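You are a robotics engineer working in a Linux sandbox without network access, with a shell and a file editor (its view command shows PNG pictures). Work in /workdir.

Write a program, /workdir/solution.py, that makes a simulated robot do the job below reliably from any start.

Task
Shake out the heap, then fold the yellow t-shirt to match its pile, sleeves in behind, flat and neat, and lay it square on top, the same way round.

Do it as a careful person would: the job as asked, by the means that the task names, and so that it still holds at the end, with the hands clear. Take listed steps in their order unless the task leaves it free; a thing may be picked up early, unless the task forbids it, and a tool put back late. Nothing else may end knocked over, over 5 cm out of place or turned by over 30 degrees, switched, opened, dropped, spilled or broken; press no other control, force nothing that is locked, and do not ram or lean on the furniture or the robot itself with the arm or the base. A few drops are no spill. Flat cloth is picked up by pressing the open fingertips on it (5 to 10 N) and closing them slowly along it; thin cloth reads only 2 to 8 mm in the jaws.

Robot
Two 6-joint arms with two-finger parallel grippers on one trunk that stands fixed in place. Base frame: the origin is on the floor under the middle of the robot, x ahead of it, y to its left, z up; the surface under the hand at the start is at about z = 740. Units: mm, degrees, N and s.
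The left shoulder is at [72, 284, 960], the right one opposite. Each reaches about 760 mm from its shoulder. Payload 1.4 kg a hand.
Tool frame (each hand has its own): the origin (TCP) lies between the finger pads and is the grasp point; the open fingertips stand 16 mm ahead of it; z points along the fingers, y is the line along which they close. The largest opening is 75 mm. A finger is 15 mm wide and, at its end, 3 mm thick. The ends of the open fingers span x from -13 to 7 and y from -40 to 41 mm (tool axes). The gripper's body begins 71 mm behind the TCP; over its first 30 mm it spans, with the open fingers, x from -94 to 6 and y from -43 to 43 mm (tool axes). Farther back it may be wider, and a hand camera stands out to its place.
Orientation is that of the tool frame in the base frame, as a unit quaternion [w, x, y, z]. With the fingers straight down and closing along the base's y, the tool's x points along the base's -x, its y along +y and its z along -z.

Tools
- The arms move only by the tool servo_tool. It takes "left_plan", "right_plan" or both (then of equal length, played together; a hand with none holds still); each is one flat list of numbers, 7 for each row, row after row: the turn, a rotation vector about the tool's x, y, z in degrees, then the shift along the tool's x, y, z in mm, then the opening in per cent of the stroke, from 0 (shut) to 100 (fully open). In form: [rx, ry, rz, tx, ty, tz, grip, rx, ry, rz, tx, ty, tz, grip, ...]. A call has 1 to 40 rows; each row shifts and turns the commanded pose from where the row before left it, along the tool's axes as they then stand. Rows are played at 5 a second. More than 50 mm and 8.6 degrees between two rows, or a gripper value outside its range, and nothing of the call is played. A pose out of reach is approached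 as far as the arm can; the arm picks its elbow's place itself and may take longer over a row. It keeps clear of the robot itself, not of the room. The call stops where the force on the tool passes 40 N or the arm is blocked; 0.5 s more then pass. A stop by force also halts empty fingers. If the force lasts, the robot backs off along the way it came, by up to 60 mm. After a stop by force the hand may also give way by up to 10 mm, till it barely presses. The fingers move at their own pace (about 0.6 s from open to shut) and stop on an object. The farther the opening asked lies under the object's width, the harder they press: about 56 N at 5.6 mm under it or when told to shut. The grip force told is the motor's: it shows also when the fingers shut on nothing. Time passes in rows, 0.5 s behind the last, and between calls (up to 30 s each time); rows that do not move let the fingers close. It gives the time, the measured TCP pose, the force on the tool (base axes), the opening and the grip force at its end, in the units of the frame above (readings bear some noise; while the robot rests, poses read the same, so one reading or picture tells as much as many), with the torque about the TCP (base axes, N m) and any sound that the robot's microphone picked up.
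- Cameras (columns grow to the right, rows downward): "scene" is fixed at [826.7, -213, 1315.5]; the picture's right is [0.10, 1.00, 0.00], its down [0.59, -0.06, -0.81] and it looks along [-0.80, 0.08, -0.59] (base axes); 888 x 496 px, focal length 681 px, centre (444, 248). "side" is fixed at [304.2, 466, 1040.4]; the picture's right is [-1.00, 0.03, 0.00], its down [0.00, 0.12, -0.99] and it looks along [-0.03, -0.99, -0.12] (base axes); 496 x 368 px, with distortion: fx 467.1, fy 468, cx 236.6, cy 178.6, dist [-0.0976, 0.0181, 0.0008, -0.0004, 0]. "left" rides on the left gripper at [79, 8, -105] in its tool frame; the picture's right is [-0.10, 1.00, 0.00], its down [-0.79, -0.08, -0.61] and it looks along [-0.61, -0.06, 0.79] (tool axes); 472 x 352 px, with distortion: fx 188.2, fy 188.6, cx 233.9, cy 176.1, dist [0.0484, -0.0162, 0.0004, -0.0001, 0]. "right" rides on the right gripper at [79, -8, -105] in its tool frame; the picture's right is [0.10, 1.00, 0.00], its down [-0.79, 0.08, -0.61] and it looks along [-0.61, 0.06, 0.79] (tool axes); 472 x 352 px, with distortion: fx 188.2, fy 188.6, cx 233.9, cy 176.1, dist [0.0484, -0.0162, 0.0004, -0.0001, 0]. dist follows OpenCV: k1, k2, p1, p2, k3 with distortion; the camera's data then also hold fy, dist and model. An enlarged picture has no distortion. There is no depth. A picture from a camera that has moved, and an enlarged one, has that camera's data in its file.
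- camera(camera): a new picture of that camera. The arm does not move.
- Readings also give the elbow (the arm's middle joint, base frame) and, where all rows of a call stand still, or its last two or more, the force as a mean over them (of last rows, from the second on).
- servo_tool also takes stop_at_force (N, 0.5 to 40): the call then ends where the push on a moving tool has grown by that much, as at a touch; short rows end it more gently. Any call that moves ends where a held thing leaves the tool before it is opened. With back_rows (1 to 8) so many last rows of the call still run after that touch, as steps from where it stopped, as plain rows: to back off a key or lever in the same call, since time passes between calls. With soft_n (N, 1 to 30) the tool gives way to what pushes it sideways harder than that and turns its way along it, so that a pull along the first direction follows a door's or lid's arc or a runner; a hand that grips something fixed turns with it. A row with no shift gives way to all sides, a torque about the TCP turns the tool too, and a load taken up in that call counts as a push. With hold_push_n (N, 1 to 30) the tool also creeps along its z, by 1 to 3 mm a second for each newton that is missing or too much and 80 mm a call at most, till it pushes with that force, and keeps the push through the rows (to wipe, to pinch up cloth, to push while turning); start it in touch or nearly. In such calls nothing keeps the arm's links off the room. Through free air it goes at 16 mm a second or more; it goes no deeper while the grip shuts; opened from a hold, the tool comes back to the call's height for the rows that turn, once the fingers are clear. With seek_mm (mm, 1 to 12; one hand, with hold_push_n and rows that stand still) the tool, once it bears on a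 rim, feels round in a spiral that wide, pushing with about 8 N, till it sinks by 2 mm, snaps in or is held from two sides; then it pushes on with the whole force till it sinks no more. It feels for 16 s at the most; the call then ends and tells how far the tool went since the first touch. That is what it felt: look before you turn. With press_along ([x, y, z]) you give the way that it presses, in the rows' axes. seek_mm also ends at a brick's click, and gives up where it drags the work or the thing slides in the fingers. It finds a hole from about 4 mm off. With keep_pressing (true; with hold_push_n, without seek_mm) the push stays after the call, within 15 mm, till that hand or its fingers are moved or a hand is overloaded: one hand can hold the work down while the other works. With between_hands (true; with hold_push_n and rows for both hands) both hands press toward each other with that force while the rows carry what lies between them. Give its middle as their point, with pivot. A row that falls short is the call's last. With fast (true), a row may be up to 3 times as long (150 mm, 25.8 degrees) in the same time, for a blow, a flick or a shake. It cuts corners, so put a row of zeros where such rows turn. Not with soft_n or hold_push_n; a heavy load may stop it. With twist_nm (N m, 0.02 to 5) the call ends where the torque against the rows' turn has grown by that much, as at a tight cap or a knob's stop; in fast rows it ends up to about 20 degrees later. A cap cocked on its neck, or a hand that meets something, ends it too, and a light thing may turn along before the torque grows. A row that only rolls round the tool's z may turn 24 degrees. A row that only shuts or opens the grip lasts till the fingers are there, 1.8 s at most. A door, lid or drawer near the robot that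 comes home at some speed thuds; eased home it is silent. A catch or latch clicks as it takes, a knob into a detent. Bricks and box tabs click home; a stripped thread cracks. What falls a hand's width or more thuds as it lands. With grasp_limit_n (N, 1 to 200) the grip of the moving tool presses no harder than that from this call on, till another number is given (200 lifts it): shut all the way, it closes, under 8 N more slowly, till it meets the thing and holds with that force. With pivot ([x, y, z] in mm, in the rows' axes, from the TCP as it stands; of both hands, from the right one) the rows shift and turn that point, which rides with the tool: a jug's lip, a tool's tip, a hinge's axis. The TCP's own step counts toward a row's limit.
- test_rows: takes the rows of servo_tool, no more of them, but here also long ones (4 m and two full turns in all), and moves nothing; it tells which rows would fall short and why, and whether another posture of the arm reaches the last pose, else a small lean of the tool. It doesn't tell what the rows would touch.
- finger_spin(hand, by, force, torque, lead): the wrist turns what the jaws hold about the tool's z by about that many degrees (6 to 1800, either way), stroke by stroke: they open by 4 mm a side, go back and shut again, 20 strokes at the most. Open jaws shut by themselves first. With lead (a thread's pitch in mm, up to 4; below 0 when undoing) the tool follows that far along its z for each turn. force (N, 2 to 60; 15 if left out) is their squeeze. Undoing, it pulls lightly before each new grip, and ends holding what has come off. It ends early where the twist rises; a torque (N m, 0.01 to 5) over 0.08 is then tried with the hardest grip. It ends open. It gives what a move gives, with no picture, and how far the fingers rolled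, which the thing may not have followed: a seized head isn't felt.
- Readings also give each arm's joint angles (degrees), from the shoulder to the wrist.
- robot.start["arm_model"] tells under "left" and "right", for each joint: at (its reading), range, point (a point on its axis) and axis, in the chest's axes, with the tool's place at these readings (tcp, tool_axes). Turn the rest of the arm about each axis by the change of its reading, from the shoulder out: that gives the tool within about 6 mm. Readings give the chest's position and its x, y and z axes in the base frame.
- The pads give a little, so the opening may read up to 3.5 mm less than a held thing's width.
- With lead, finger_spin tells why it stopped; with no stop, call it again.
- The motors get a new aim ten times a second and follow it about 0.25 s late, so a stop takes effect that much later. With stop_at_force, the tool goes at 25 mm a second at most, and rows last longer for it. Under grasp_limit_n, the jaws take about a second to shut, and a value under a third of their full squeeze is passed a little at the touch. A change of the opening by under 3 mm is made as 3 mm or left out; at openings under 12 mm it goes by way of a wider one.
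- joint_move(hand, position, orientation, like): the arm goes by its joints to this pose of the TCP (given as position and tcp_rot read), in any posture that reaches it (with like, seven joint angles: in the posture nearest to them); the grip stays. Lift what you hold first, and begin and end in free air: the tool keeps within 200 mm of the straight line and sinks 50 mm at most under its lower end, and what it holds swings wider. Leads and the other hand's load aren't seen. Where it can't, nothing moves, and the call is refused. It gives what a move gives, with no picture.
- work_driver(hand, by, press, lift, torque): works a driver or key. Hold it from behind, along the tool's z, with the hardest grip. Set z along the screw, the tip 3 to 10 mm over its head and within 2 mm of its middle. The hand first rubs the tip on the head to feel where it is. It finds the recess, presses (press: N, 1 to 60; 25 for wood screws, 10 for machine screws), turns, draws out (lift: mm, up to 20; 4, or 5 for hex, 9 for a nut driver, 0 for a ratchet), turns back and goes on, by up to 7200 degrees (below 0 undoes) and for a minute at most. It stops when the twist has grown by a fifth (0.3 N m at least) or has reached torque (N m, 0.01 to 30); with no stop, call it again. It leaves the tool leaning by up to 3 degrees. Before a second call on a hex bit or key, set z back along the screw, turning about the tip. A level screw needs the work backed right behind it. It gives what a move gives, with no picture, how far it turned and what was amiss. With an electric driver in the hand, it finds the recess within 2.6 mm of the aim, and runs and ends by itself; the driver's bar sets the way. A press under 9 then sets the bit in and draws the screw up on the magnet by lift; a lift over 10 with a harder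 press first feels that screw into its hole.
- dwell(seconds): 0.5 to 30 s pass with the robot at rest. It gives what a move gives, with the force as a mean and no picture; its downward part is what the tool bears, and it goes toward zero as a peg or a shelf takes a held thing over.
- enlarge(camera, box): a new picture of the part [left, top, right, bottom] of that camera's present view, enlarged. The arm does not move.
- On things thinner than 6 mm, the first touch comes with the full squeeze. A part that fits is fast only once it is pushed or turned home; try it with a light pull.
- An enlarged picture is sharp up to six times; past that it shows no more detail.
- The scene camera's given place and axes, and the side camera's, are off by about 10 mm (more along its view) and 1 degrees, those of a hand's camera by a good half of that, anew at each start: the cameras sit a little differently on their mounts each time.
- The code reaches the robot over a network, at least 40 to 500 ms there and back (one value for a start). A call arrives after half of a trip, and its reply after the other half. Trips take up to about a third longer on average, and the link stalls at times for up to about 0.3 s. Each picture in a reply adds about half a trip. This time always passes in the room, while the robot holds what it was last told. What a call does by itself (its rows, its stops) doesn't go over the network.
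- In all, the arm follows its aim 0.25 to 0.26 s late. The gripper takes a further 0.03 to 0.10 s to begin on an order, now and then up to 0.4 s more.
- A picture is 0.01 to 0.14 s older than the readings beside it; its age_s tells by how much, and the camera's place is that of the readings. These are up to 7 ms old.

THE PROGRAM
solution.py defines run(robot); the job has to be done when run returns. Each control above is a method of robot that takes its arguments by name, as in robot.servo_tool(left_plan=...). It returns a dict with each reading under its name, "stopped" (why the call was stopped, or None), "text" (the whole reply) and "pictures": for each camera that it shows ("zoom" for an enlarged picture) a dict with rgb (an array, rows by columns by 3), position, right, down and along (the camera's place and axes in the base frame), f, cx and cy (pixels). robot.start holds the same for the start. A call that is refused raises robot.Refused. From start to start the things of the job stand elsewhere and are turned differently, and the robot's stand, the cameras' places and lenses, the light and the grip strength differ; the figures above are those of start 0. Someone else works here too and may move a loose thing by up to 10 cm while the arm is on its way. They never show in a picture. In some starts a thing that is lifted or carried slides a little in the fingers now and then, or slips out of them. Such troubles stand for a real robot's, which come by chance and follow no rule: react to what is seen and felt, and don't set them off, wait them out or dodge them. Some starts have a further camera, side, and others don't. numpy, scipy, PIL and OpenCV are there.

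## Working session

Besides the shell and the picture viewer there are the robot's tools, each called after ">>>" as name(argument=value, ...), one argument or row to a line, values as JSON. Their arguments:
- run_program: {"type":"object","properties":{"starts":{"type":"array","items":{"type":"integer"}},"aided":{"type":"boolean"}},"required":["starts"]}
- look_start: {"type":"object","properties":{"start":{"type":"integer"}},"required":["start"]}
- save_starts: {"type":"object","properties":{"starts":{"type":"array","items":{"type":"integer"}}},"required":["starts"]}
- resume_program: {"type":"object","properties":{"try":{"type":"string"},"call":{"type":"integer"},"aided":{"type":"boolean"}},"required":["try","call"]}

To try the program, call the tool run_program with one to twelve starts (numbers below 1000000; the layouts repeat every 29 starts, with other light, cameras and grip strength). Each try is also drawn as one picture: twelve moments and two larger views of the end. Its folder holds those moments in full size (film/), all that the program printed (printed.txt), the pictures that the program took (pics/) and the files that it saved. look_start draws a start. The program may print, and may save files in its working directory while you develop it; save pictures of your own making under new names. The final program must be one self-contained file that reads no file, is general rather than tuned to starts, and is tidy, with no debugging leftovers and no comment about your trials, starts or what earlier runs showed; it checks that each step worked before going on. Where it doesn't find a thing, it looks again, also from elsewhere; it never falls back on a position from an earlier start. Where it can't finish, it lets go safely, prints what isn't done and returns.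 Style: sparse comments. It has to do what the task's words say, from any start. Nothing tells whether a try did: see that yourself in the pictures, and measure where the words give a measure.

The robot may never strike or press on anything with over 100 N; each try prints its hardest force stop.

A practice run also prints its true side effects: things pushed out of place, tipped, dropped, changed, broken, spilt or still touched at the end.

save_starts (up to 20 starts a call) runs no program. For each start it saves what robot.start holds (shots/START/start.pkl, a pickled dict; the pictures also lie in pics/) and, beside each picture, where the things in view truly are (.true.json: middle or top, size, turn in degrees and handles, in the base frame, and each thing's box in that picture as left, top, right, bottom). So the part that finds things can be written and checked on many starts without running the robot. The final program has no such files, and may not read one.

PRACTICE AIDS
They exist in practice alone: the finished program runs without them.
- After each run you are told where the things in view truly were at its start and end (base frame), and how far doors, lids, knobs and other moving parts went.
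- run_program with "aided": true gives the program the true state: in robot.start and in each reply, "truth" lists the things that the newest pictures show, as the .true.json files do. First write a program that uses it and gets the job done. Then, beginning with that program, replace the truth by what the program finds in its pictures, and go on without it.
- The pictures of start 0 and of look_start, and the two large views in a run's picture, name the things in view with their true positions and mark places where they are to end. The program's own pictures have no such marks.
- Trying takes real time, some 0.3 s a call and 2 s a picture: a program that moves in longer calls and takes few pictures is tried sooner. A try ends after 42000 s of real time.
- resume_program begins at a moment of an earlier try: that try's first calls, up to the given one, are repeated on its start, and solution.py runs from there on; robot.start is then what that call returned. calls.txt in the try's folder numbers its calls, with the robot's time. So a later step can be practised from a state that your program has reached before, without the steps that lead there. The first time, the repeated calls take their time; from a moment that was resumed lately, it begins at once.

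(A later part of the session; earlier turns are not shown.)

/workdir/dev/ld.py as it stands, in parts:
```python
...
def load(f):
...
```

```bash
cd /workdir; for s in 0 6 7 9 10 21 19 1 2 3 5 8; do echo "--- $s"; grep -E "FAILED|GAVE|END|fit|!!" runs/058_start$s/log.txt | cut -c1-170; done; ls runs/058_start0/film; cat dev/tp.py dev/stage.py
```

```text
--- 0
    fit 15.97 88.4 20.0 0.22 False [ 14. 414.] [97. 24.]
    fit 8.99 3.62 3.1 0.69 False [-202.  507.] [99. 17.]
    fit 3.0 186.68 2.54 0.98 False [259. 604.] [-98. -19.]
   !! call 205 right hand out of reach, approached as far as the arm can: row 3 (row 3: the arm would meet the robot's body; short by 15.0 mm and 4.0 degrees)
   !! call 207 right hand out of reach, approached as far as the arm can: row 1 (row 1: the arm would meet the robot's body; short by 29.0 mm and 9.0 degrees)
    FAILED a pose was out of reach
END 442.3 home [466. 646.] pile [500. 663.] -18.373401641845703
--- 6
    fit 15.95 86.81 20.0 0.23 False [ 21. 455.] [97. 23.]
    fit 8.77 170.27 2.52 0.72 False [-210.  543.] [100.   8.]
    FAILED the fingers did not catch the cloth
    fit 8.47 162.21 2.28 0.7 False [-202.  563.] [100.   5.]
    fit 4.29 201.56 3.52 0.99 False [284. 633.] [-98. -21.]
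GAVE UP the folded shirts are not to be seen
END 567.8 home [428. 654.] pile [371. 636.] -20.30732250213623
--- 7
    fit 15.95 85.95 20.0 0.22 False [ 36. 426.] [98. 22.]
   !! call 89 left hand out of reach, approached as far as the arm can: row 13 (row 13: the arm would meet the robot's body; short by 6.0 mm and 1.0 degrees)
   !! call 92 left hand out of reach, approached as far as the arm can: row 3 (row 3: the arm would meet the robot's body; short by 29.0 mm and 7.0 degrees)
    FAILED a pose was out of reach
    fit 11.25 0.0 7.21 0.61 True [-99. 540.] [ 96. -28.]
    fit 9.87 207.92 14.91 0.89 True [237. 668.] [-94. -35.]
    fit 5.9 214.65 4.77 0.96 False [-141.  576.] [100.   1.]
GAVE UP wrong way round
END 181.1 home [482. 630.] pile [482. 630.] 0.0
--- 9
    fit 15.94 86.49 20.0 0.22 False [ 39. 431.] [98. 22.]
    fit 8.52 182.39 2.24 0.69 False [-174.  529.] [100.   8.]
    fit 3.36 180.25 2.09 0.95 False [294. 585.] [-99. -15.]
   !! call 162 servo_tool stopped: stopped in row 2 (right hand): the force on the tool passed its limit at 40 N (the readings are from after the stop); the commanded pos
    FAILED stopped in row 2 (right hand): the force on the tool passed its limit at 40 N (the readings are from after the stop); the commanded pose is now the measured on
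END 572.2 home [484. 645.] pile [426. 617.] 7.578530311584473
--- 10
    fit 15.96 87.78 20.0 0.21 False [-18. 477.] [97. 23.]
    fit 8.66 174.35 2.13 0.69 False [-179.  546.] [100.   5.]
    fit 4.18 179.2 4.51 0.97 False [251. 633.] [-98. -18.]
END 439.7 home [392. 589.] pile [391. 586.] -6.183620452880859
--- 21
    fit 15.95 83.64 20.0 0.21 False [-68. 473.] [97. 25.]
    fit 8.5 182.69 2.2 0.69 False [-198.  567.] [100.   7.]
    fit 3.41 178.45 3.17 0.96 False [261. 633.] [-99. -17.]
END 415.5 home [335. 653.] pile [331. 661.] -19.919416427612305
--- 19
    fit 15.94 86.48 20.0 0.22 False [-63. 473.] [97. 24.]
    FAILED the shirt is not to be seen
GAVE UP the shirt is not to be seen
END 196.8 home [378. 688.] pile [399. 687.] -9.14164352416995
--- 1
    fit 15.96 88.69 20.0 0.22 True [ 86. 430.] [94. 34.]
    fit 8.06 0.0 1.7 0.67 False [-126.  573.] [100.   7.]
    fit 2.54 215.17 2.37 0.99 False [333. 616.] [-97. -24.]
   !! call 202 right hand out of reach, approached as far as the arm can: row 3 (row 3: the arm would meet the robot's body; short by 8.0 mm and 2.0 degrees)
   !! call 204 right hand out of reach, approached as far as the arm can: row 1 (row 1: the arm would meet the robot's body; short by 28.0 mm and 4.0 degrees)
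    FAILED a pose was out of reach
   !! call 234 right hand out of reach, approached as far as the arm can: row 7 (row 7: the arm would meet the other arm; short by 10.0 mm and 6.0 degrees)
   !! call 236 right hand out of reach, approached as far as the arm can: row 1 (row 1: the arm would meet the other arm; short by 35.0 mm and 16.0 degrees)
    FAILED a pose was out of reach
END 520.3 home [484. 611.] pile [501. 621.] -3.2971649169921875
--- 2
    fit 16.74 58.86 20.0 0.22 True [119. 569.] [-94. -35.]
    fit 8.12 0.0 1.7 0.66 False [-208.  542.] [99. 13.]
    fit 4.19 185.26 4.46 0.97 False [257. 640.] [-98. -20.]
   !! call 187 right hand out of reach, approached as far as the arm can: row 3 (row 3: the arm would meet the robot's body; short by 7.0 mm and 1.0 degrees)
   !! call 189 right hand out of reach, approached as far as the arm can: row 1 (row 1: the arm would meet the robot's body; short by 28.0 mm and 4.0 degrees)
    FAILED a pose was out of reach
END 433.2 home [376. 608.] pile [375. 613.] -3.4442062377929688
--- 3
    fit 15.92 91.12 20.0 0.22 True [ 39. 439.] [93. 37.]
    fit 8.32 173.5 1.85 0.67 False [-209.  579.] [100.   4.]
    fit 2.75 186.78 2.15 0.98 False [282. 626.] [-97. -24.]
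END 395.2 home [510. 550.] pile [512. 564.] 6.8013153076171875
--- 5
    fit 15.89 90.82 20.0 0.22 True [-16. 522.] [93. 37.]
   !! call 66 servo_tool stopped: stopped in row 1 (left hand): the held thing left the tool; the commanded pose is now the measured one
    FAILED stopped in row 1 (left hand): the held thing left the tool; the commanded pose is now the measured one
    fit 13.87 103.89 19.07 0.33 False [258. 916.] [-69. -72.]
    fit 14.11 113.25 19.21 0.37 False [257. 861.] [-74. -68.]
    fit 14.1 108.78 19.19 0.39 False [258. 792.] [-75. -66.]
    fit 14.17 112.02 19.24 0.39 False [261. 722.] [-76. -65.]
    fit 14.44 108.04 19.2 0.39 False [256. 659.] [-72. -70.]
    FAILED the arms would come too close
GAVE UP the shirt could not be laid out flat
END 200.7 home [456. 586.] pile [456. 586.] 0.0
--- 8
    fit 16.73 55.51 20.0 0.22 True [233. 530.] [-95. -32.]
    fit 8.03 164.54 1.65 0.68 False [-106.  582.] [100.   5.]
    fit 4.1 214.92 4.4 0.99 False [315. 627.] [-95. -30.]
   !! call 228 right hand out of reach, approached as far as the arm can: row 7 (row 7: the arm would meet the other arm; short by 20.0 mm and 12.0 degrees)
   !! call 230 right hand out of reach, approached as far as the arm can: row 1 (row 1: the arm would meet the other arm; short by 21.0 mm and 12.0 degrees)
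    FAILED a pose was out of reach
GAVE UP the folded shirts are not to be seen
END 512.0 home [503. 524.] pile [395. 518.] -13.719615936279297
00_0s.png
01_24s.png
02_44s.png
03_89s.png
04_110s.png
05_141s.png
06_168s.png
07_213s.png
08_250s.png
09_311s.png
10_371s.png
11_443s.png
from ld import *
# tp.py 'glob,glob' cols height [half] [scale]: top views centred on the true pile or shirt
fs=[f for p in sys.argv[1].split(',') for f in sorted(glob.glob('/workdir/runs/'+p+'*.pkl'))]
ims=[]; h=int(sys.argv[4]) if len(sys.argv)>4 else 170; s=float(sys.argv[5]) if len(sys.argv)>5 else 1
for f in fs:
    d=load(f); t=d['truth'].get('yellow t-shirt')
    c=uv(t['centre']).round()
    im,pt=tmosaic(d['views'],int(c[0]-h),int(c[0]+h),int(c[1]-h),int(c[1]+h),s,740+float(sys.argv[3]))
    if d['pile']:
        k=toward(d['pile']['yaw']+90); P=np.array(d['pile']['centre'][:2])
        cv2.polylines(im,[np.array([pt(P+k*a*99.5+left_of(k)*b*90) for a,b in((1,1),(1,-1),(-1,-1),(-1,1))])],True,(0,0,255))
    cv2.polylines(im,[np.array([pt(p) for p in t['corners']])],True,(255,0,0))
    for k,c in enumerate(t['own_corners']+[t['neck']]): cv2.circle(im,pt(c),3,[(255,0,0),(255,0,0),(0,0,255),(0,0,255),(255,0,255)][k],-1)
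    cv2.putText(im,f.split('runs/')[-1][:-4],(3,14),0,.5,(255,0,0),1)
    cv2.putText(im,'%s top %s'%(t['lies_open'],t['top_z']),(3,30),0,.45,(255,255,255),1)
    ims.append(im)
sheet(ims,int(sys.argv[2]),'a')
# stage.py 'TRYGLOB' marker offset [kind]: names of the view files that many looks before (<=0) or after (>0) the first log line with the marker
import sys,glob,re
out=[]
for d in sorted(glob.glob('/workdir/runs/'+sys.argv[1]),key=lambda d:int(d.split('start')[1])):
    L=open(d+'/log.txt').read().split('\n')
    for spec in sys.argv[2:]:
        mark,off=spec.rsplit(':',1); off=int(off)
        ks=[i for i,l in enumerate(L) if re.search(mark,l)]
        if not ks: continue
        vs=[(i,re.match(r'== (\w+) #(\d+)',l)) for i,l in enumerate(L) if l.startswith('== ')]
        c=[m for i,m in vs if i>ks[0]][off-1:off] if off>0 else [m for i,m in vs if i<ks[0]][::-1][-off:1-off]
        out+=['%s/v%03d'%(d.split('/')[-1],int(m.group(2))) for m in c]
print(','.join(out))
```

View /workdir/runs/058_start0/film.png

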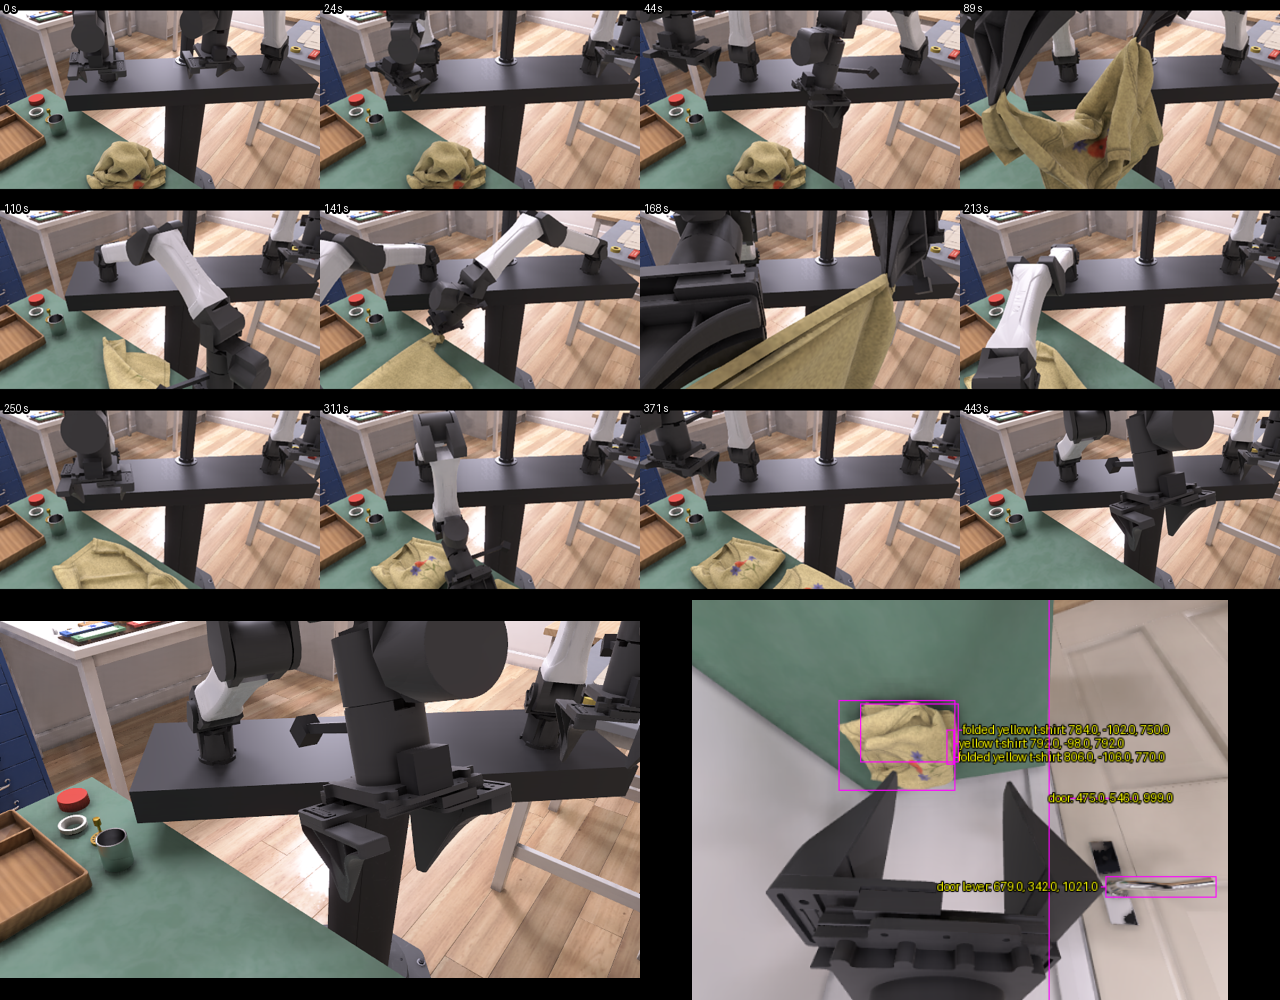

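```bash
cd /workdir/dev; cat > last.py <<'E'
import sys,glob
print(','.join(sorted(glob.glob(d+'/v*.pkl'))[-1].split('runs/')[1][:-9] for d in sorted(glob.glob('/workdir/runs/'+sys.argv[1]),key=lambda d:int(d.split('start')[1])) if glob.glob(d+'/v*.pkl') and 'find' in sorted(glob.glob(d+'/v*.pkl'))[-1]))
E
python3 tp.py $(python3 last.py '058_*') 3 55 150 0.62
```

```text
(no output)
```

View /workdir/v/a.jpg

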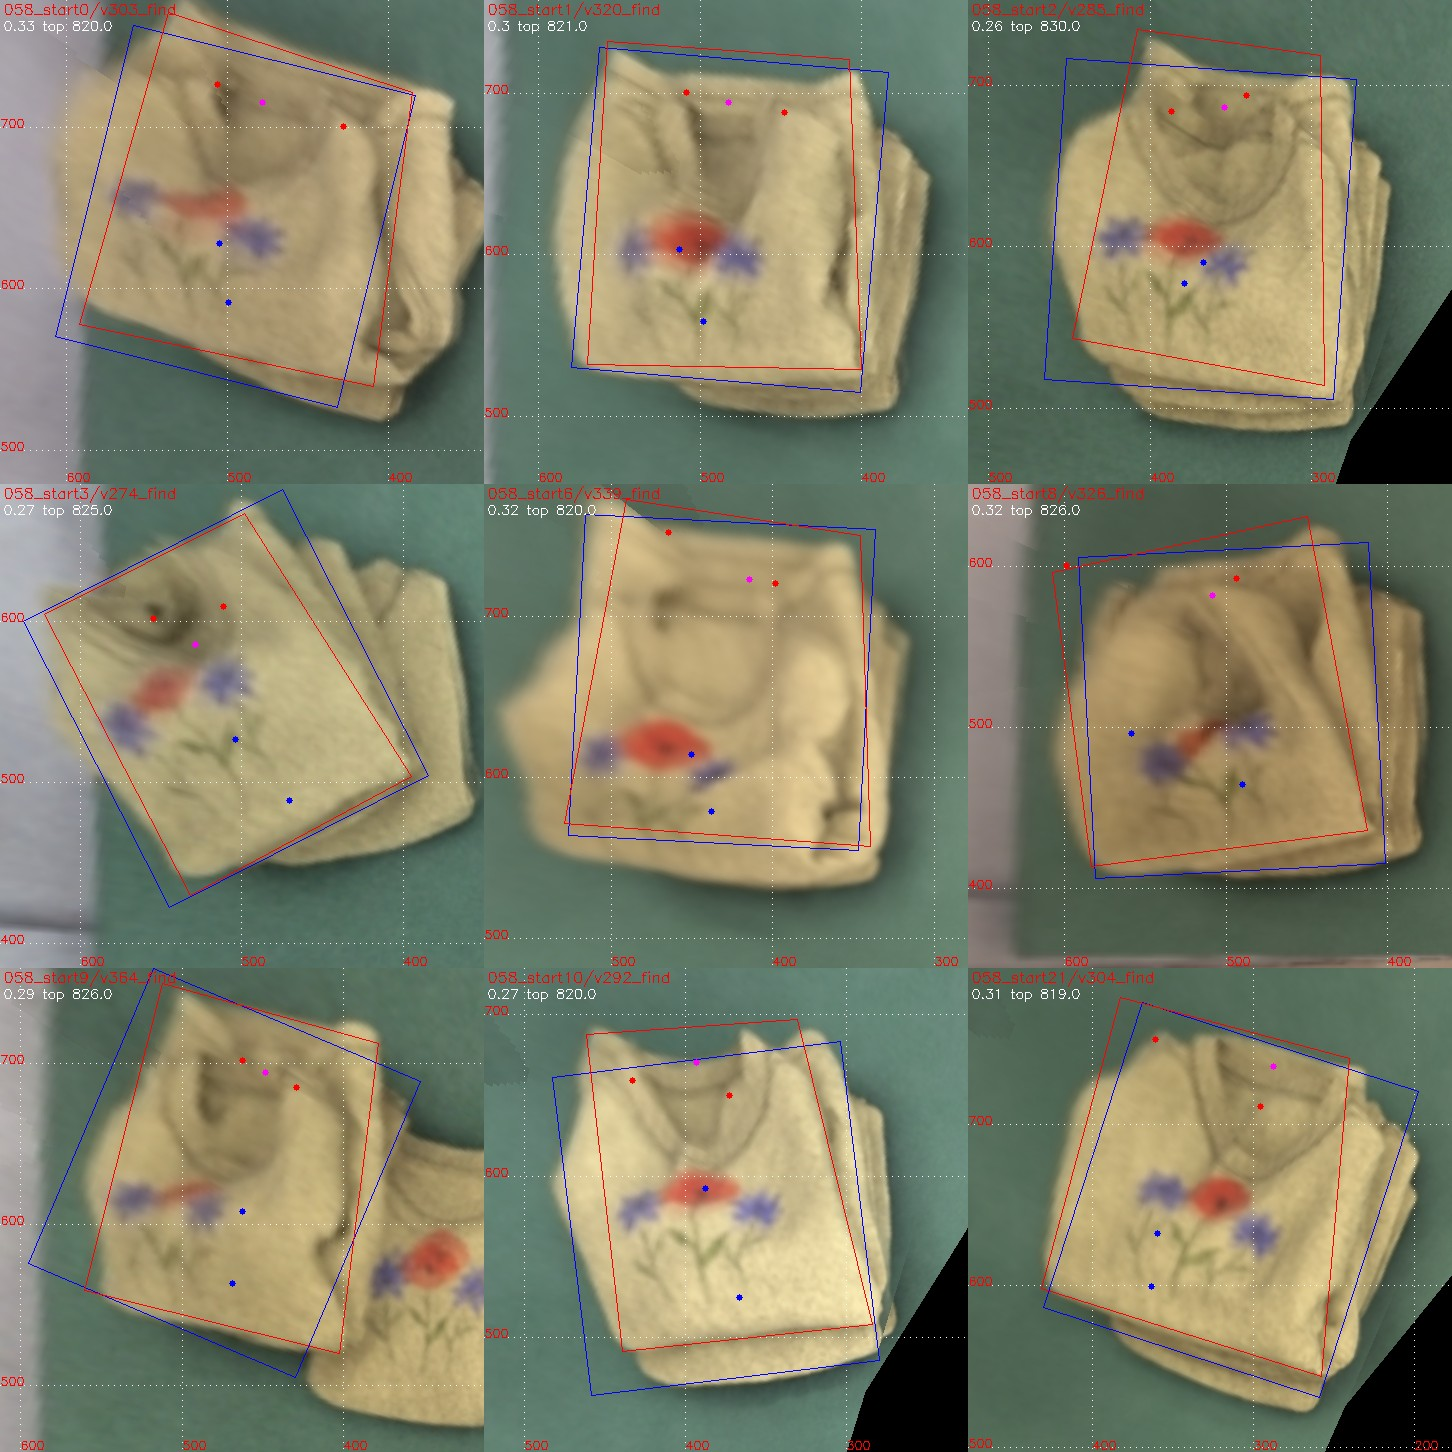

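```bash
cd /workdir/dev; cat ld.py; python3 - <<'E'
import pickle,glob
f=sorted(glob.glob('/workdir/runs/058_start10/v*.pkl'))[-1]
d=pickle.load(open(f,'rb'))
print(d['truth']['yellow t-shirt']); print(d['pile'])
E
python3 tp.py $(python3 stage.py '058_start*' ' side :0' ' half :0' ' half :1') 6 6 235 1.9
```

```text
import pickle,glob,os,sys
import numpy as np, cv2
from vis import sheet
src=''.join(open('/workdir/dev/'+f).read() for f in ('p_geo.py','p_rig.py','p_see.py','p_hands.py','p_job.py') if os.path.exists('/workdir/dev/'+f))
exec(compile(src,'lib','exec'))
np.set_printoptions(precision=1,suppress=True,linewidth=200)
def tab(u,v,z=740): return np.array([(u+v)/2**.5,(u-v)/2**.5,z])
def uv(p):
    p=np.array(p,float); return np.r_[(p[0]+p[1])/2**.5,(p[0]-p[1])/2**.5,p[2:]]
def load(f):
    d=pickle.load(open(f,'rb'))
    cal={}
    for h,c in d['cal'].items():
        cal[h]=Calibration(h); cal[h].__dict__.update(c)
        if 'gripper' in c: cal[h].clear=ndimage.binary_erosion(~c['gripper'],iterations=4)
    V=[]
    old=cal['right'].x[12]>.2 and 'gripper' in d['cal']['right']
    if old:
        X=pickle.load(open('/workdir/dev/newcal.pkl','rb'))[int(f.split('start')[1].split('/')[0])]
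        for h in cal: cal[h].x=X[h]
    for x in d['views']:
        v=View.__new__(View); v.__dict__.update(x); V.append(v)
        if old: cal[v.hand].correct(v)
        if not hasattr(v,'clear'):
            v.clear=cal[v.hand].clear
    for v in V:
        if getattr(v,'colour',None) is None: v.colour=table_colour([w for w in V if w.hand==v.hand],v.clear) if not any(getattr(w,'colour',None) is not None and w.hand==v.hand for w in V) else [w.colour for w in V if getattr(w,'colour',None) is not None and w.hand==v.hand][0]
    d['views']=V; d['cal']=cal
    return d
def tmosaic(views,u0=-250,u1=620,v0=280,v1=980,s=1.5,z=743):
    # table frame picture: u to the left, v upward (as the robot sees it)
    Vv,U=np.meshgrid(np.arange(v1,v0,-s),np.arange(u1,u0,-s),indexing='ij')
    P=np.stack([(U+Vv)/2**.5,(U-Vv)/2**.5,U*0+z],-1)
    out=np.zeros(U.shape+(3,),np.float32); W=np.zeros(U.shape,np.float32)
    for v in views:
        px=v.project(P).astype(np.float32)
        im=cv2.remap(v.rgb,px[...,0],px[...,1],cv2.INTER_LINEAR).astype(np.float32)
        ok=cv2.remap(v.clear.astype(np.uint8),px[...,0],px[...,1],cv2.INTER_NEAREST)>0
        d=P-v.p; r=np.linalg.norm(d,axis=-1)
        w=ok*((-d[...,2]/r)**2*400/r*(v.K[0,0]/188)**.3)**20
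        out+=im*w[...,None]; W+=w
    im=(out/np.maximum(W,1e-30)[...,None]).astype(np.uint8)
    def pt(p):
        q=uv(p); return int((u1-q[0])/s),int((v1-q[1])/s)
    for u in range(int(np.ceil(u0/100))*100,u1,100):
        c=int((u1-u)/s); im[::6,c:c+1]=(255,255,255); cv2.putText(im,str(u),(c,im.shape[0]-3),0,.4,(255,0,0))
    for v in range(int(np.ceil(v0/100))*100,v1,100):
        r=int((v1-v)/s); im[r:r+1,::6]=(255,255,255); cv2.putText(im,str(v),(0,r),0,.4,(255,0,0))
    return im,pt
def drawn(f,truth=True,**kw):
    d=load(f); im,pt=tmosaic(d['views'],**kw)
    t=d['truth'].get('yellow t-shirt')
    if truth and t and 'own_corners' in t:
        for k,c in enumerate(t['own_corners']+[t['neck']]): cv2.circle(im,pt(c),3,[(255,0,0),(255,0,0),(0,0,255),(0,0,255),(255,0,255)][k],-1)
    cv2.putText(im,f.split('runs/')[-1][:-4],(3,14),0,.5,(255,0,0),1)
    return im

def uvview(img,u0=-250,u1=620,v0=280,v1=980,s=1.5):
    Vv,U=np.meshgrid(np.arange(v1,v0,-s),np.arange(u1,u0,-s),indexing='ij')
    P=(np.stack([(U+Vv)/2**.5,(U-Vv)/2**.5],-1)-ORIGIN)/CELL
    im=cv2.remap(np.clip(img,0,255).astype(np.uint8),P[...,1].astype(np.float32),P[...,0].astype(np.float32),cv2.INTER_LINEAR)
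    def pt(p):
        q=uv(p); return int((u1-q[0])/s),int((v1-q[1])/s)
    return im,pt
def edge(m): return m&~ndimage.binary_erosion(m)
def T(u,v): return tab(u,v)[:2]
{'name': 'yellow t-shirt', 'centre': [675.0, -144.0, 795.0], 'corners': [[560.0, -158.0, 794.0], [727.0, -259.0, 780.0], [813.0, -160.0, 783.0], [658.0, -37.0, 794.0]], 'top_z': 820.0, 'own_corners': [[772.0, -160.0, 794.0], [723.0, -196.0, 794.0], [693.0, -145.0, 791.0], [630.0, -112.0, 795.0]], 'lies_open': 0.27, 'neck': [752.0, -196.0, 790.0]}
{'name': 'folded yellow t-shirt', 'centre': [675.0, -136.0, 770.0], 'size': [180.0, 199.0, 20.0], 'yaw': -128.0, 'tilt': 0, 'foot_top_z': [760.0, 781.0]}
```

View /workdir/v/a.jpg

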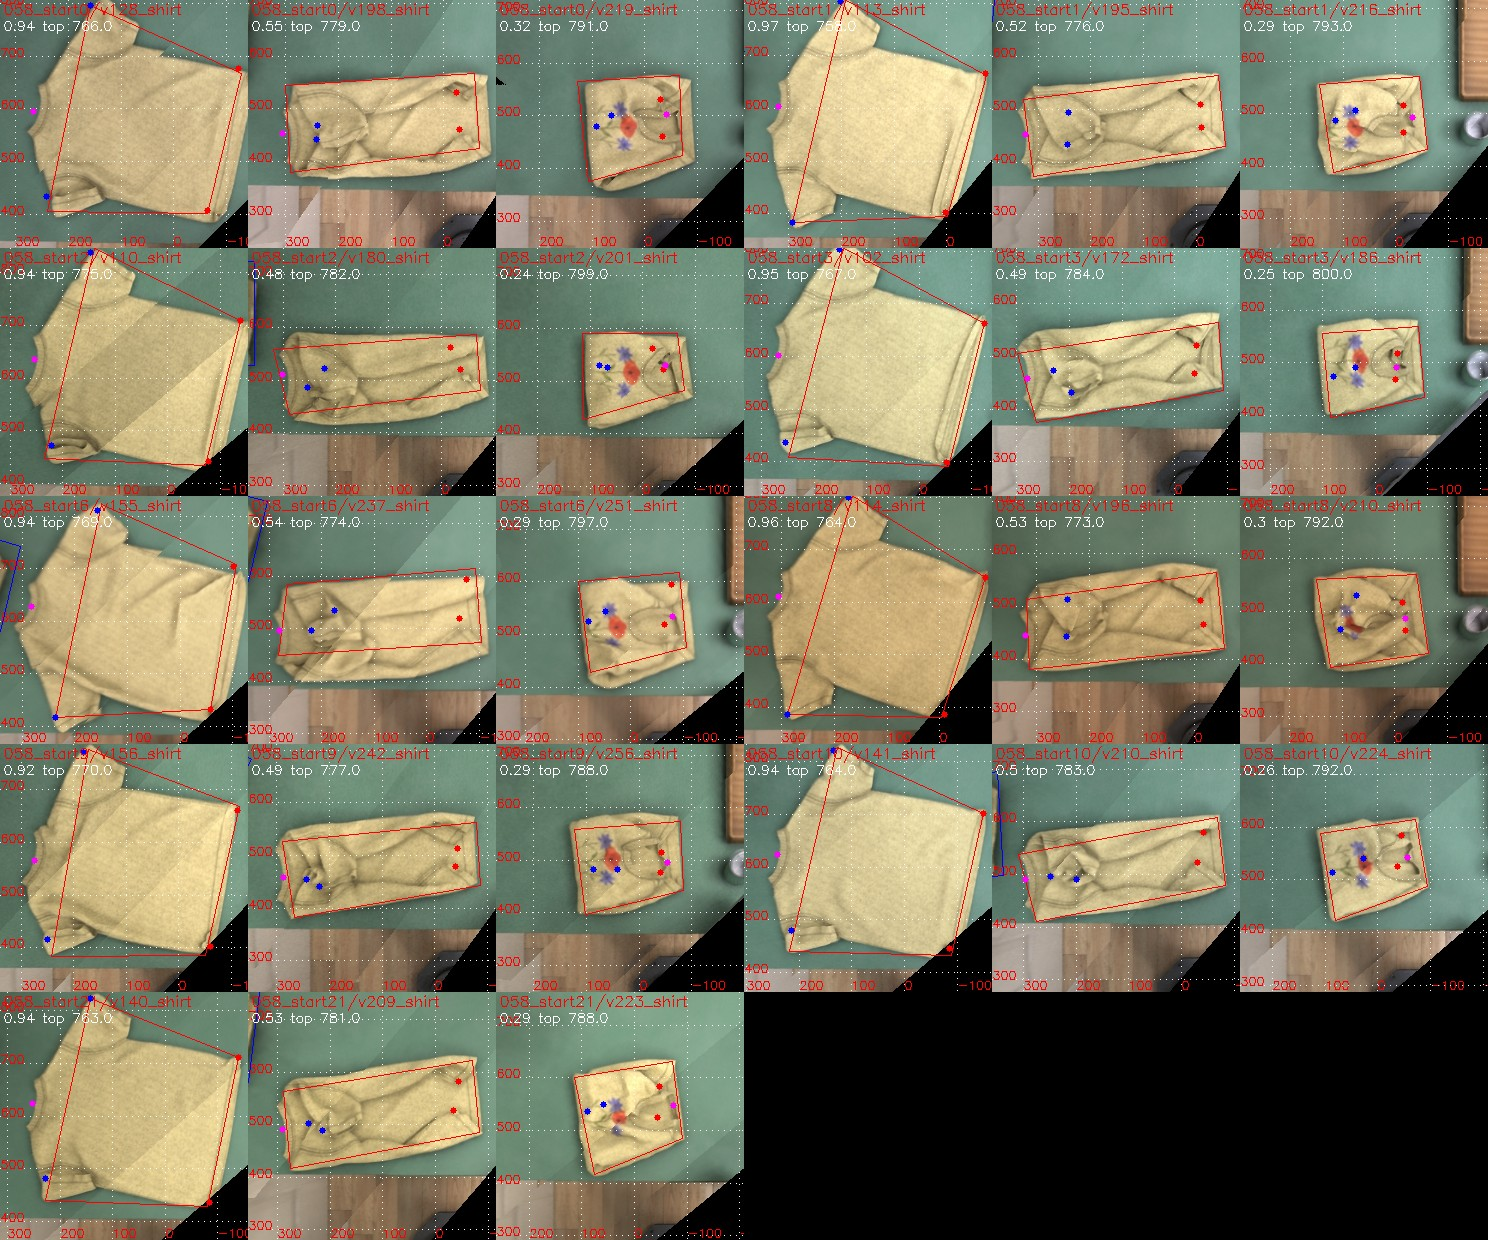

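```bash
cd /workdir/dev; grep -n "held at \[" ../runs/058_start10/log.txt; python3 tp.py $(python3 stage.py '058_start*' 'held at \[:0' 'held at \[:1') 6 40 135 1.05
```

```text
141:    held at [-75. -74.] [ 67. -70.]
```

View /workdir/v/a.jpg

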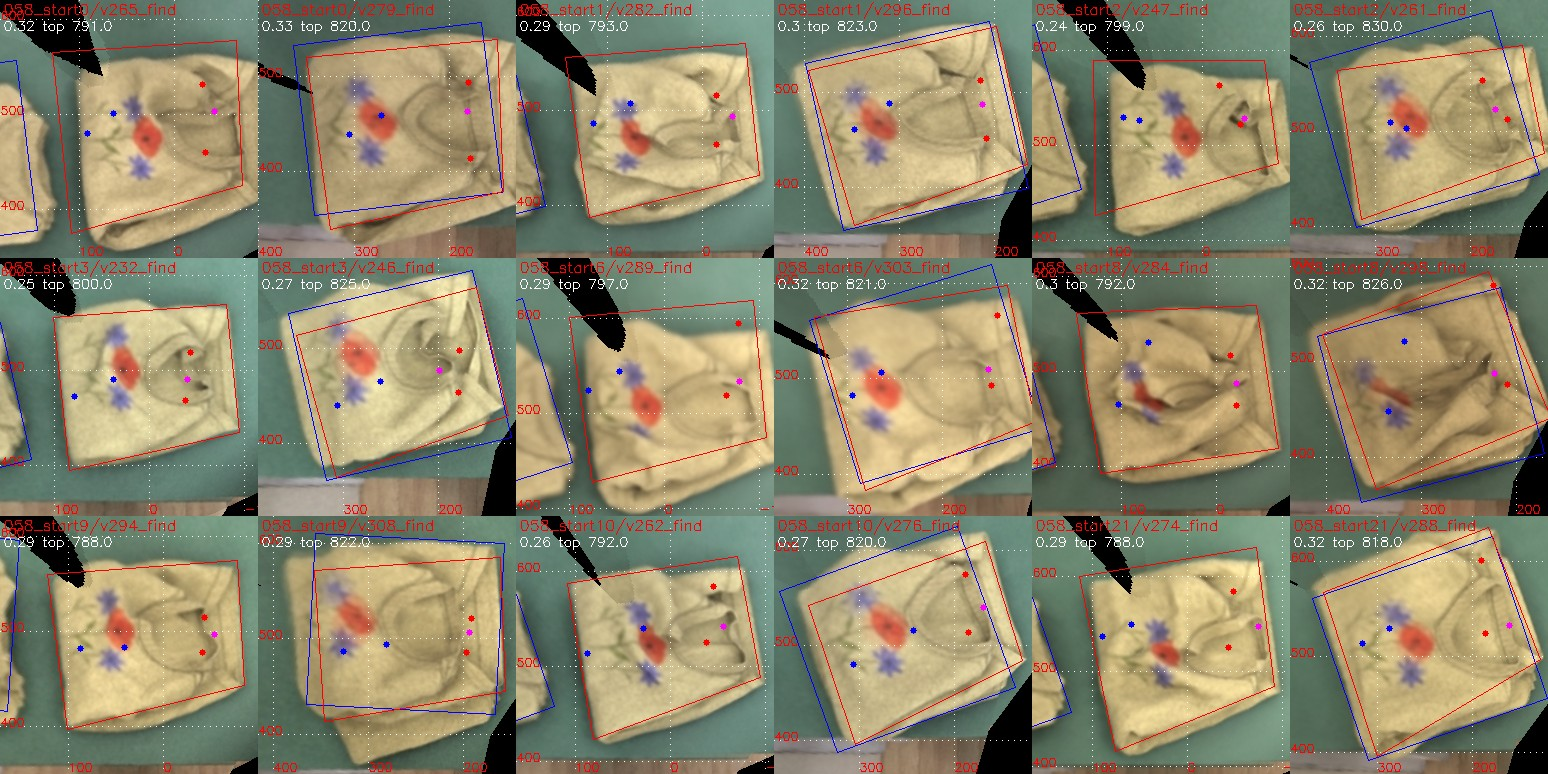

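```bash
cd /workdir/dev; grep -n "def fold_in_half" -A45 old/c11/p_job.py | head -80; python3 tp.py $(python3 stage.py '05[56]_start*' ' half :1') 6 30 135 1.05; grep -H " half " ../runs/05[56]*/log.txt
```

```text
325:    def fold_in_half(self, strip, neck):
326-        """Turns the collar end of the strip over onto its hem end."""
327-        down, far = -strip.collar, strip.across * np.sign(strip.across @ self.into)
328-        out = {"left": -far, "right": far}
329-        neck = neck + 0.3 * far * ((strip.middle - neck) @ far)
330-        self.pinch(**{h: Grip(from_rim(self.mask, neck + 60 * (down + out[h]), -down, 17), 0.2 * out[h] - down) for h in BASE})
331-        first = {h: self.position(h)[:2] for h in BASE}
332-        levels = self.cloth @ down
333-        top, hem = np.percentile(levels, [0.2, 99])
334-        aside = np.diff([np.percentile(self.cloth[abs(levels - level) < 40] @ far, [2, 98]).mean() for level in (top + 80, hem - 70)])
335-        way = {h: down * (top + hem + 18 - 2 * (first[h] - self.shift[h]) @ down) + far * aside for h in BASE}
336-        self.note("half", hem - top, aside, uv(way["left"]), uv(way["right"]))
337-        rows = []
338-        for a in np.radians([35, 65, 95, 125, 150, 168, 180]):
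339-            share = (1 - np.cos(a)) / 2
340-            points = {h: at(first[h] + way[h] * share, 18 + (0.37 * way[h] @ down - 18) * np.sin(a)) for h in BASE}
341-            rows.append(self.pair(points, tilt=-down * PITCH * share))
342-        self.go(speed=36, **self.both(rows))
343-        self.note("halved", *BASE)
344-        self.note("snap")
345-        self.let_go(**{h: unit(down + 0.4 * out[h]) for h in BASE})
346-        self.note("snap")
347-        self.clear_left()
348-
349-    def fold_by_collar(self, strip, neck):
350-        """Turns the collar end of the strip over onto its hem end."""
351-        down = -strip.collar
352-        self.pinch(right=Grip(from_rim(self.mask, neck + 60 * down, -down, 14 if SCOOP else 17), -down, SCOOP, 15))
353-        first = self.position("right")[:2]
354-        levels = self.cloth @ down
355-        top, hem = np.percentile(levels, [0.2, 99])
356-        aside = np.diff([np.percentile(self.cloth[abs(levels - level) < 40] @ strip.across, [2, 98]).mean() for level in (top + 80, hem - 70)])
357-        way = down * (top + hem + 18 - 2 * (first - self.shift["right"]) @ down) + strip.across * aside
358-        self.note("half", hem - top, aside, uv(way))
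359-        self.turn_over(-down, first + way, 0.74, 55, 20)
360-        self.note("snap")
361-
362-    def fold(self):
363-        shape = self.flatten()
364-        far = np.sign(shape.across @ self.into)
365-        shape = self.bring_to_front(self.fold_side(shape, -far, WIDTH / 2, True), far)
366-        shape = self.fold_side(shape, far, np.clip(WIDTH - self.half_width(shape, -far, 60, 200), 76, 94), False)
367-        self.note("box", Box(self.mask, -shape.down))
368-        return self.halve(shape)
369-
370-    def halve(self, shape):
../runs/056_start1/log.txt:    half 377.6 [-3.] [-313.    3.]
../runs/056_start2/log.txt:    half 377.99 [-6.] [-338.   28.]
../runs/056_start3/log.txt:    half 374.5 [6.] [-341.   40.] [-283.   34.]
../runs/056_start4/log.txt:    half 381.05 [-1.] [-328.   67.]
../runs/056_start5/log.txt:    half 377.62 [-4.] [-313.   57.]
../runs/056_start6/log.txt:    half 383.39 [0.] [-327.   -8.]
../runs/056_start8/log.txt:    half 376.18 [8.] [-310.    8.] [-307.    8.]
```

View /workdir/v/a.jpg

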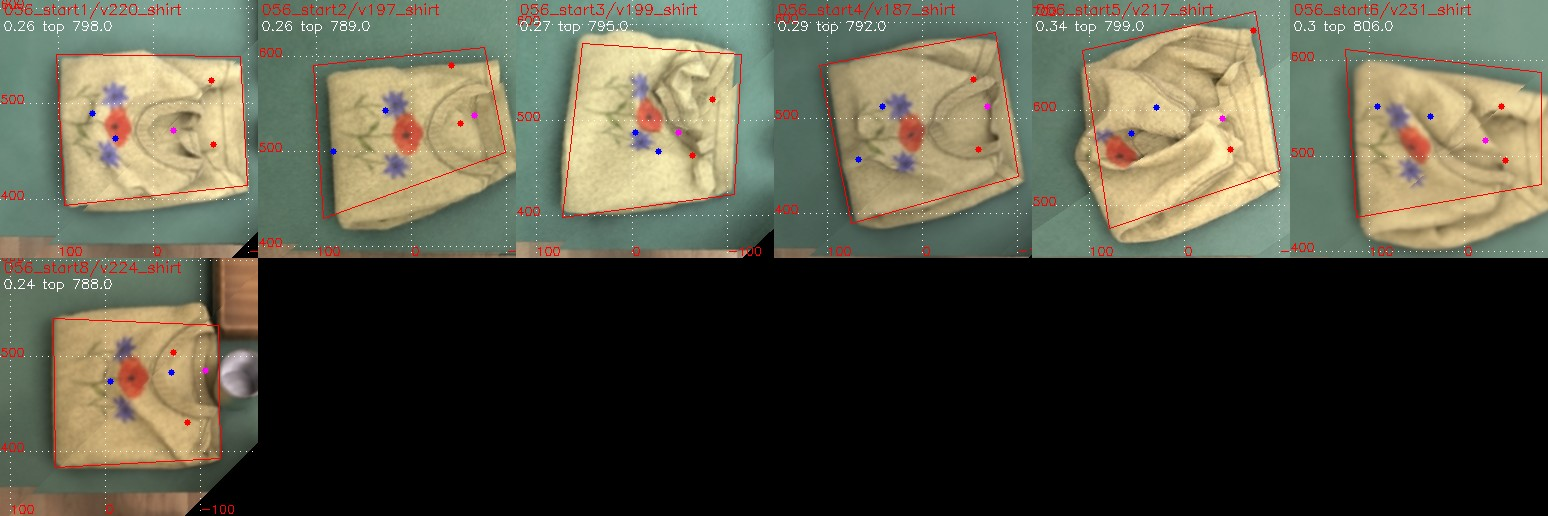

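```bash
cd /workdir/dev; for s in 3 8; do grep -n -B14 -A10 " half " ../runs/056_start$s/log.txt | cut -c1-200; echo; done; grep -n "PITCH" old/c11/*.py | head; grep -n "def pair" -A16 old/c11/p_hands.py; ls ../runs/056_start3/pics | grep scene; ls ../runs/056_start8/pics | grep scene
```

```text
92-    side 1.0 0 0 -9620.18 [59. 70. 78. 86.] [291. 492.] [-100.   -2.]
93-    box [ 90. 471.] theta 354 [179. 374.] fill 0.95
94-    aim left [ 4. -0.] 0.96 [ 1. -2.  8.]
95-    aim right [-4. 12.] 0.96 [ 3. -1.  2.]
96-pressed  #180 t=238.9 l uv [257. 407. 748.] err [-2. 17. 24.] F [-1.  0.  2.] open 25.9 st [40.  6. -7.]
97-pressed  #180 t=238.9 r uv [257. 512. 746.] err [ 7.  7. 21.] F [ 0.  1. 10.] open 26.3 st [  -3.   16. -102.]
98-closed   #181 t=240.4 l uv [253. 409. 747.] err [ 3. 19. 26.] F [ 0. -1.  4.] open 1.9 st [40.  6. -7.]
99-closed   #181 t=240.4 r uv [252. 512. 745.] err [13. 10. 24.] F [-1. -0. 10.] open 0.0 st [  -3.   16. -102.]
100-pinched  #182 t=241.4 l uv [253. 402. 749.] err [ 4. -1. -8.] F [-0.  0.  0.] open 1.9 st [40.  6. -7.]
101-pinched  #182 t=241.4 r uv [241. 503. 751.] err [-4. -1. -3.] F [-1. -1. -1.] open 0.0 st [  -3.   16. -102.]
102-    aim right [ 4. 12.] 0.95 [ 2. -3.  5.]
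103-pressed  #185 t=244.5 r uv [255. 515. 745.] err [ 4.  6. 21.] F [-0. -0.  9.] open 26.3 st [  -3.   16. -103.]
104-closed   #186 t=246.0 r uv [252. 515. 745.] err [12. 10. 23.] F [ 0.  0. 11.] open 4.4 st [  -3.   16. -103.]
105-pinched  #187 t=247.4 r uv [244. 509. 752.] err [-2.  0. -2.] F [-1. -1.  1.] open 1.9 st [  -3.   16. -103.]
106:    half 374.5 [6.] [-341.   40.] [-283.   34.]
107-halved   #188 t=251.2 l uv [-82. 449. 771.] err [ 5.  6. 13.] F [ 1. -1.  0.] open 1.9 st [ 61. -25. -30.]
108-halved   #188 t=251.2 r uv [-32. 548. 762.] err [6. 5. 4.] F [ 2. -0.  2.] open 1.9 st [ -26.    5. -108.]
109-== shirt #199 t=262 real 1310 top 795.0 open 0.27
110-== find #203 t=266 real 1313 top 795.0 open 0.27 (509, 546, 87) (513, 540, 89)
111-    box [-16. 499.] theta 183 [195. 183.] fill 0.93
112-== find #207 t=270 real 1316 top 795.0 open 0.27 (509, 546, 87) (513, 540, 89)
113-    box [511. 550.] theta 90 [159. 192.] fill 0.95
114-on pile  #209 t=274.3 r uv [482. 539. 774.] err [23. 12. 52.] F [-3. -1.  6.] open 0.0 st [58. -0. 90.]
115-drawn    #211 t=279.1 r uv [238. 462. 768.] err [27. 18. 45.] F [3. 2. 5.] open 0.0 st [58. -0. 90.]
116-== find #216 t=284 real 1333 top 795.0 open 0.27 (270, 475, 91) (275, 469, 94)

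96-    FAILED the arms would come too close
97-== shirt #201 t=289 real 1272 top 782.0 open 0.49
98-    aim left [ 4. -6.] 0.96 [3. 0. 9.]
99-    aim right [-0.  2.] 0.97 [ 4. -2.  8.]
100-pressed  #205 t=295.9 l uv [249. 422. 751.] err [ 2. 22. 30.] F [0. 0. 5.] open 25.9 st [ 35.   7. -10.]
101-pressed  #205 t=295.9 r uv [257. 525. 746.] err [ 6.  7. 22.] F [1. 1. 7.] open 26.0 st [ -1.  20. -97.]
102-closed   #206 t=297.6 l uv [243. 423. 752.] err [ 7. 23. 33.] F [ 1. -1.  4.] open 2.6 st [ 35.   7. -10.]
103-closed   #206 t=297.6 r uv [253. 523. 746.] err [12. 10. 24.] F [1. 0. 8.] open 0.0 st [ -1.  20. -97.]
104-pinched  #207 t=298.6 l uv [240. 414. 759.] err [4. 1. 3.] F [ 0. -2.  1.] open 2.6 st [ 35.   7. -10.]
105-pinched  #207 t=298.6 r uv [244. 520. 755.] err [-3.  4.  0.] F [-1. -0. -1.] open 0.0 st [ -1.  20. -97.]
106-    aim right [8. 4.] 0.98 [ 1. -0.  4.]
107-pressed  #210 t=302.3 r uv [255. 529. 747.] err [ 4.  5. 23.] F [1. 1. 8.] open 26.0 st [ -2.  20. -97.]
108-closed   #211 t=303.9 r uv [252. 526. 746.] err [10.  8. 25.] F [ 1.  1. 10.] open 1.6 st [ -2.  20. -97.]
109-pinched  #212 t=304.9 r uv [248. 524. 760.] err [0. 2. 5.] F [-3. -3. -0.] open 1.6 st [ -2.  20. -97.]
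110:    half 376.18 [8.] [-310.    8.] [-307.    8.]
111-halved   #213 t=308.7 l uv [-67. 430. 771.] err [ 4.  8. 13.] F [0. 1. 1.] open 2.5 st [ 51. -25. -30.]
112-halved   #213 t=308.7 r uv [-59. 535. 763.] err [1. 3. 5.] F [1. 0. 1.] open 1.6 st [ -16.   15. -108.]
113-== shirt #224 t=321 real 1507 top 788.0 open 0.24
114-== find #228 t=326 real 1510 top 788.0 open 0.24 (508, 531, 78) (515, 523, 81)
115-    box [-30. 470.] theta 180 [174. 180.] fill 0.98
116-== find #232 t=330 real 1514 top 788.0 open 0.24 (508, 531, 78) (515, 523, 81)
117-    box [505. 524.] theta 78 [162. 192.] fill 0.94
118-on pile  #234 t=335.7 r uv [488. 518. 775.] err [20.  9. 53.] F [-1. -1.  4.] open 0.0 st [58. -0. 90.]
119-drawn    #236 t=340.9 r uv [236. 456. 769.] err [27. 17. 47.] F [2. 2. 6.] open 0.0 st [58. -0. 90.]
120-== find #241 t=347 real 1535 top 788.0 open 0.24 (260, 473, 83) (266, 467, 85)

old/c11/p_job.py:341:            rows.append(self.pair(points, tilt=-down * PITCH * share))
140:    def pair(self, points, turn=0.0, tilt=0.0):
141-        """Poses for both hands close together, leaning apart as far as they must."""
142-        inward = unit((points["left"] - points["right"])[:2])
143-        for lean in range(0, 40, 4):
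144-            stances = {"left": np.add(self.upright("left", points["left"], self.closing("left") + turn, 100), (lean, 0, 0)),
145-                       "right": self.tilted("right", points["right"], inward * lean + tilt * (1 - lean / 40), turn)}
146-            poses = {h: within_reach(h, points[h], stances[h], self.front) for h in BASE}
147-            if gap({h: (p, axes_of(h, p, stance)) for h, (p, stance) in poses.items()}) > CLEARANCE + 16:
148-                break
149-        return {h: (*pose, None) for h, pose in poses.items()}
150-
151-    def take_line(self):
152-        """Notes how far apart the hands hold the cloth and how they stand to the line between them."""
153-        line = (self.position("right") - self.position("left"))[:2]
154-        self.apart = np.linalg.norm(line)
155-        self.twist = {h: self.closing(h) - heading(line) for h in BASE}
156-
000_scene.json
000_scene.png
217_scene.json
217_scene.png
219_scene.json
219_scene.png
292_scene.json
292_scene.png
000_scene.json
000_scene.png
246_scene.json
246_scene.png
248_scene.json
248_scene.png
311_scene.json
311_scene.png
```

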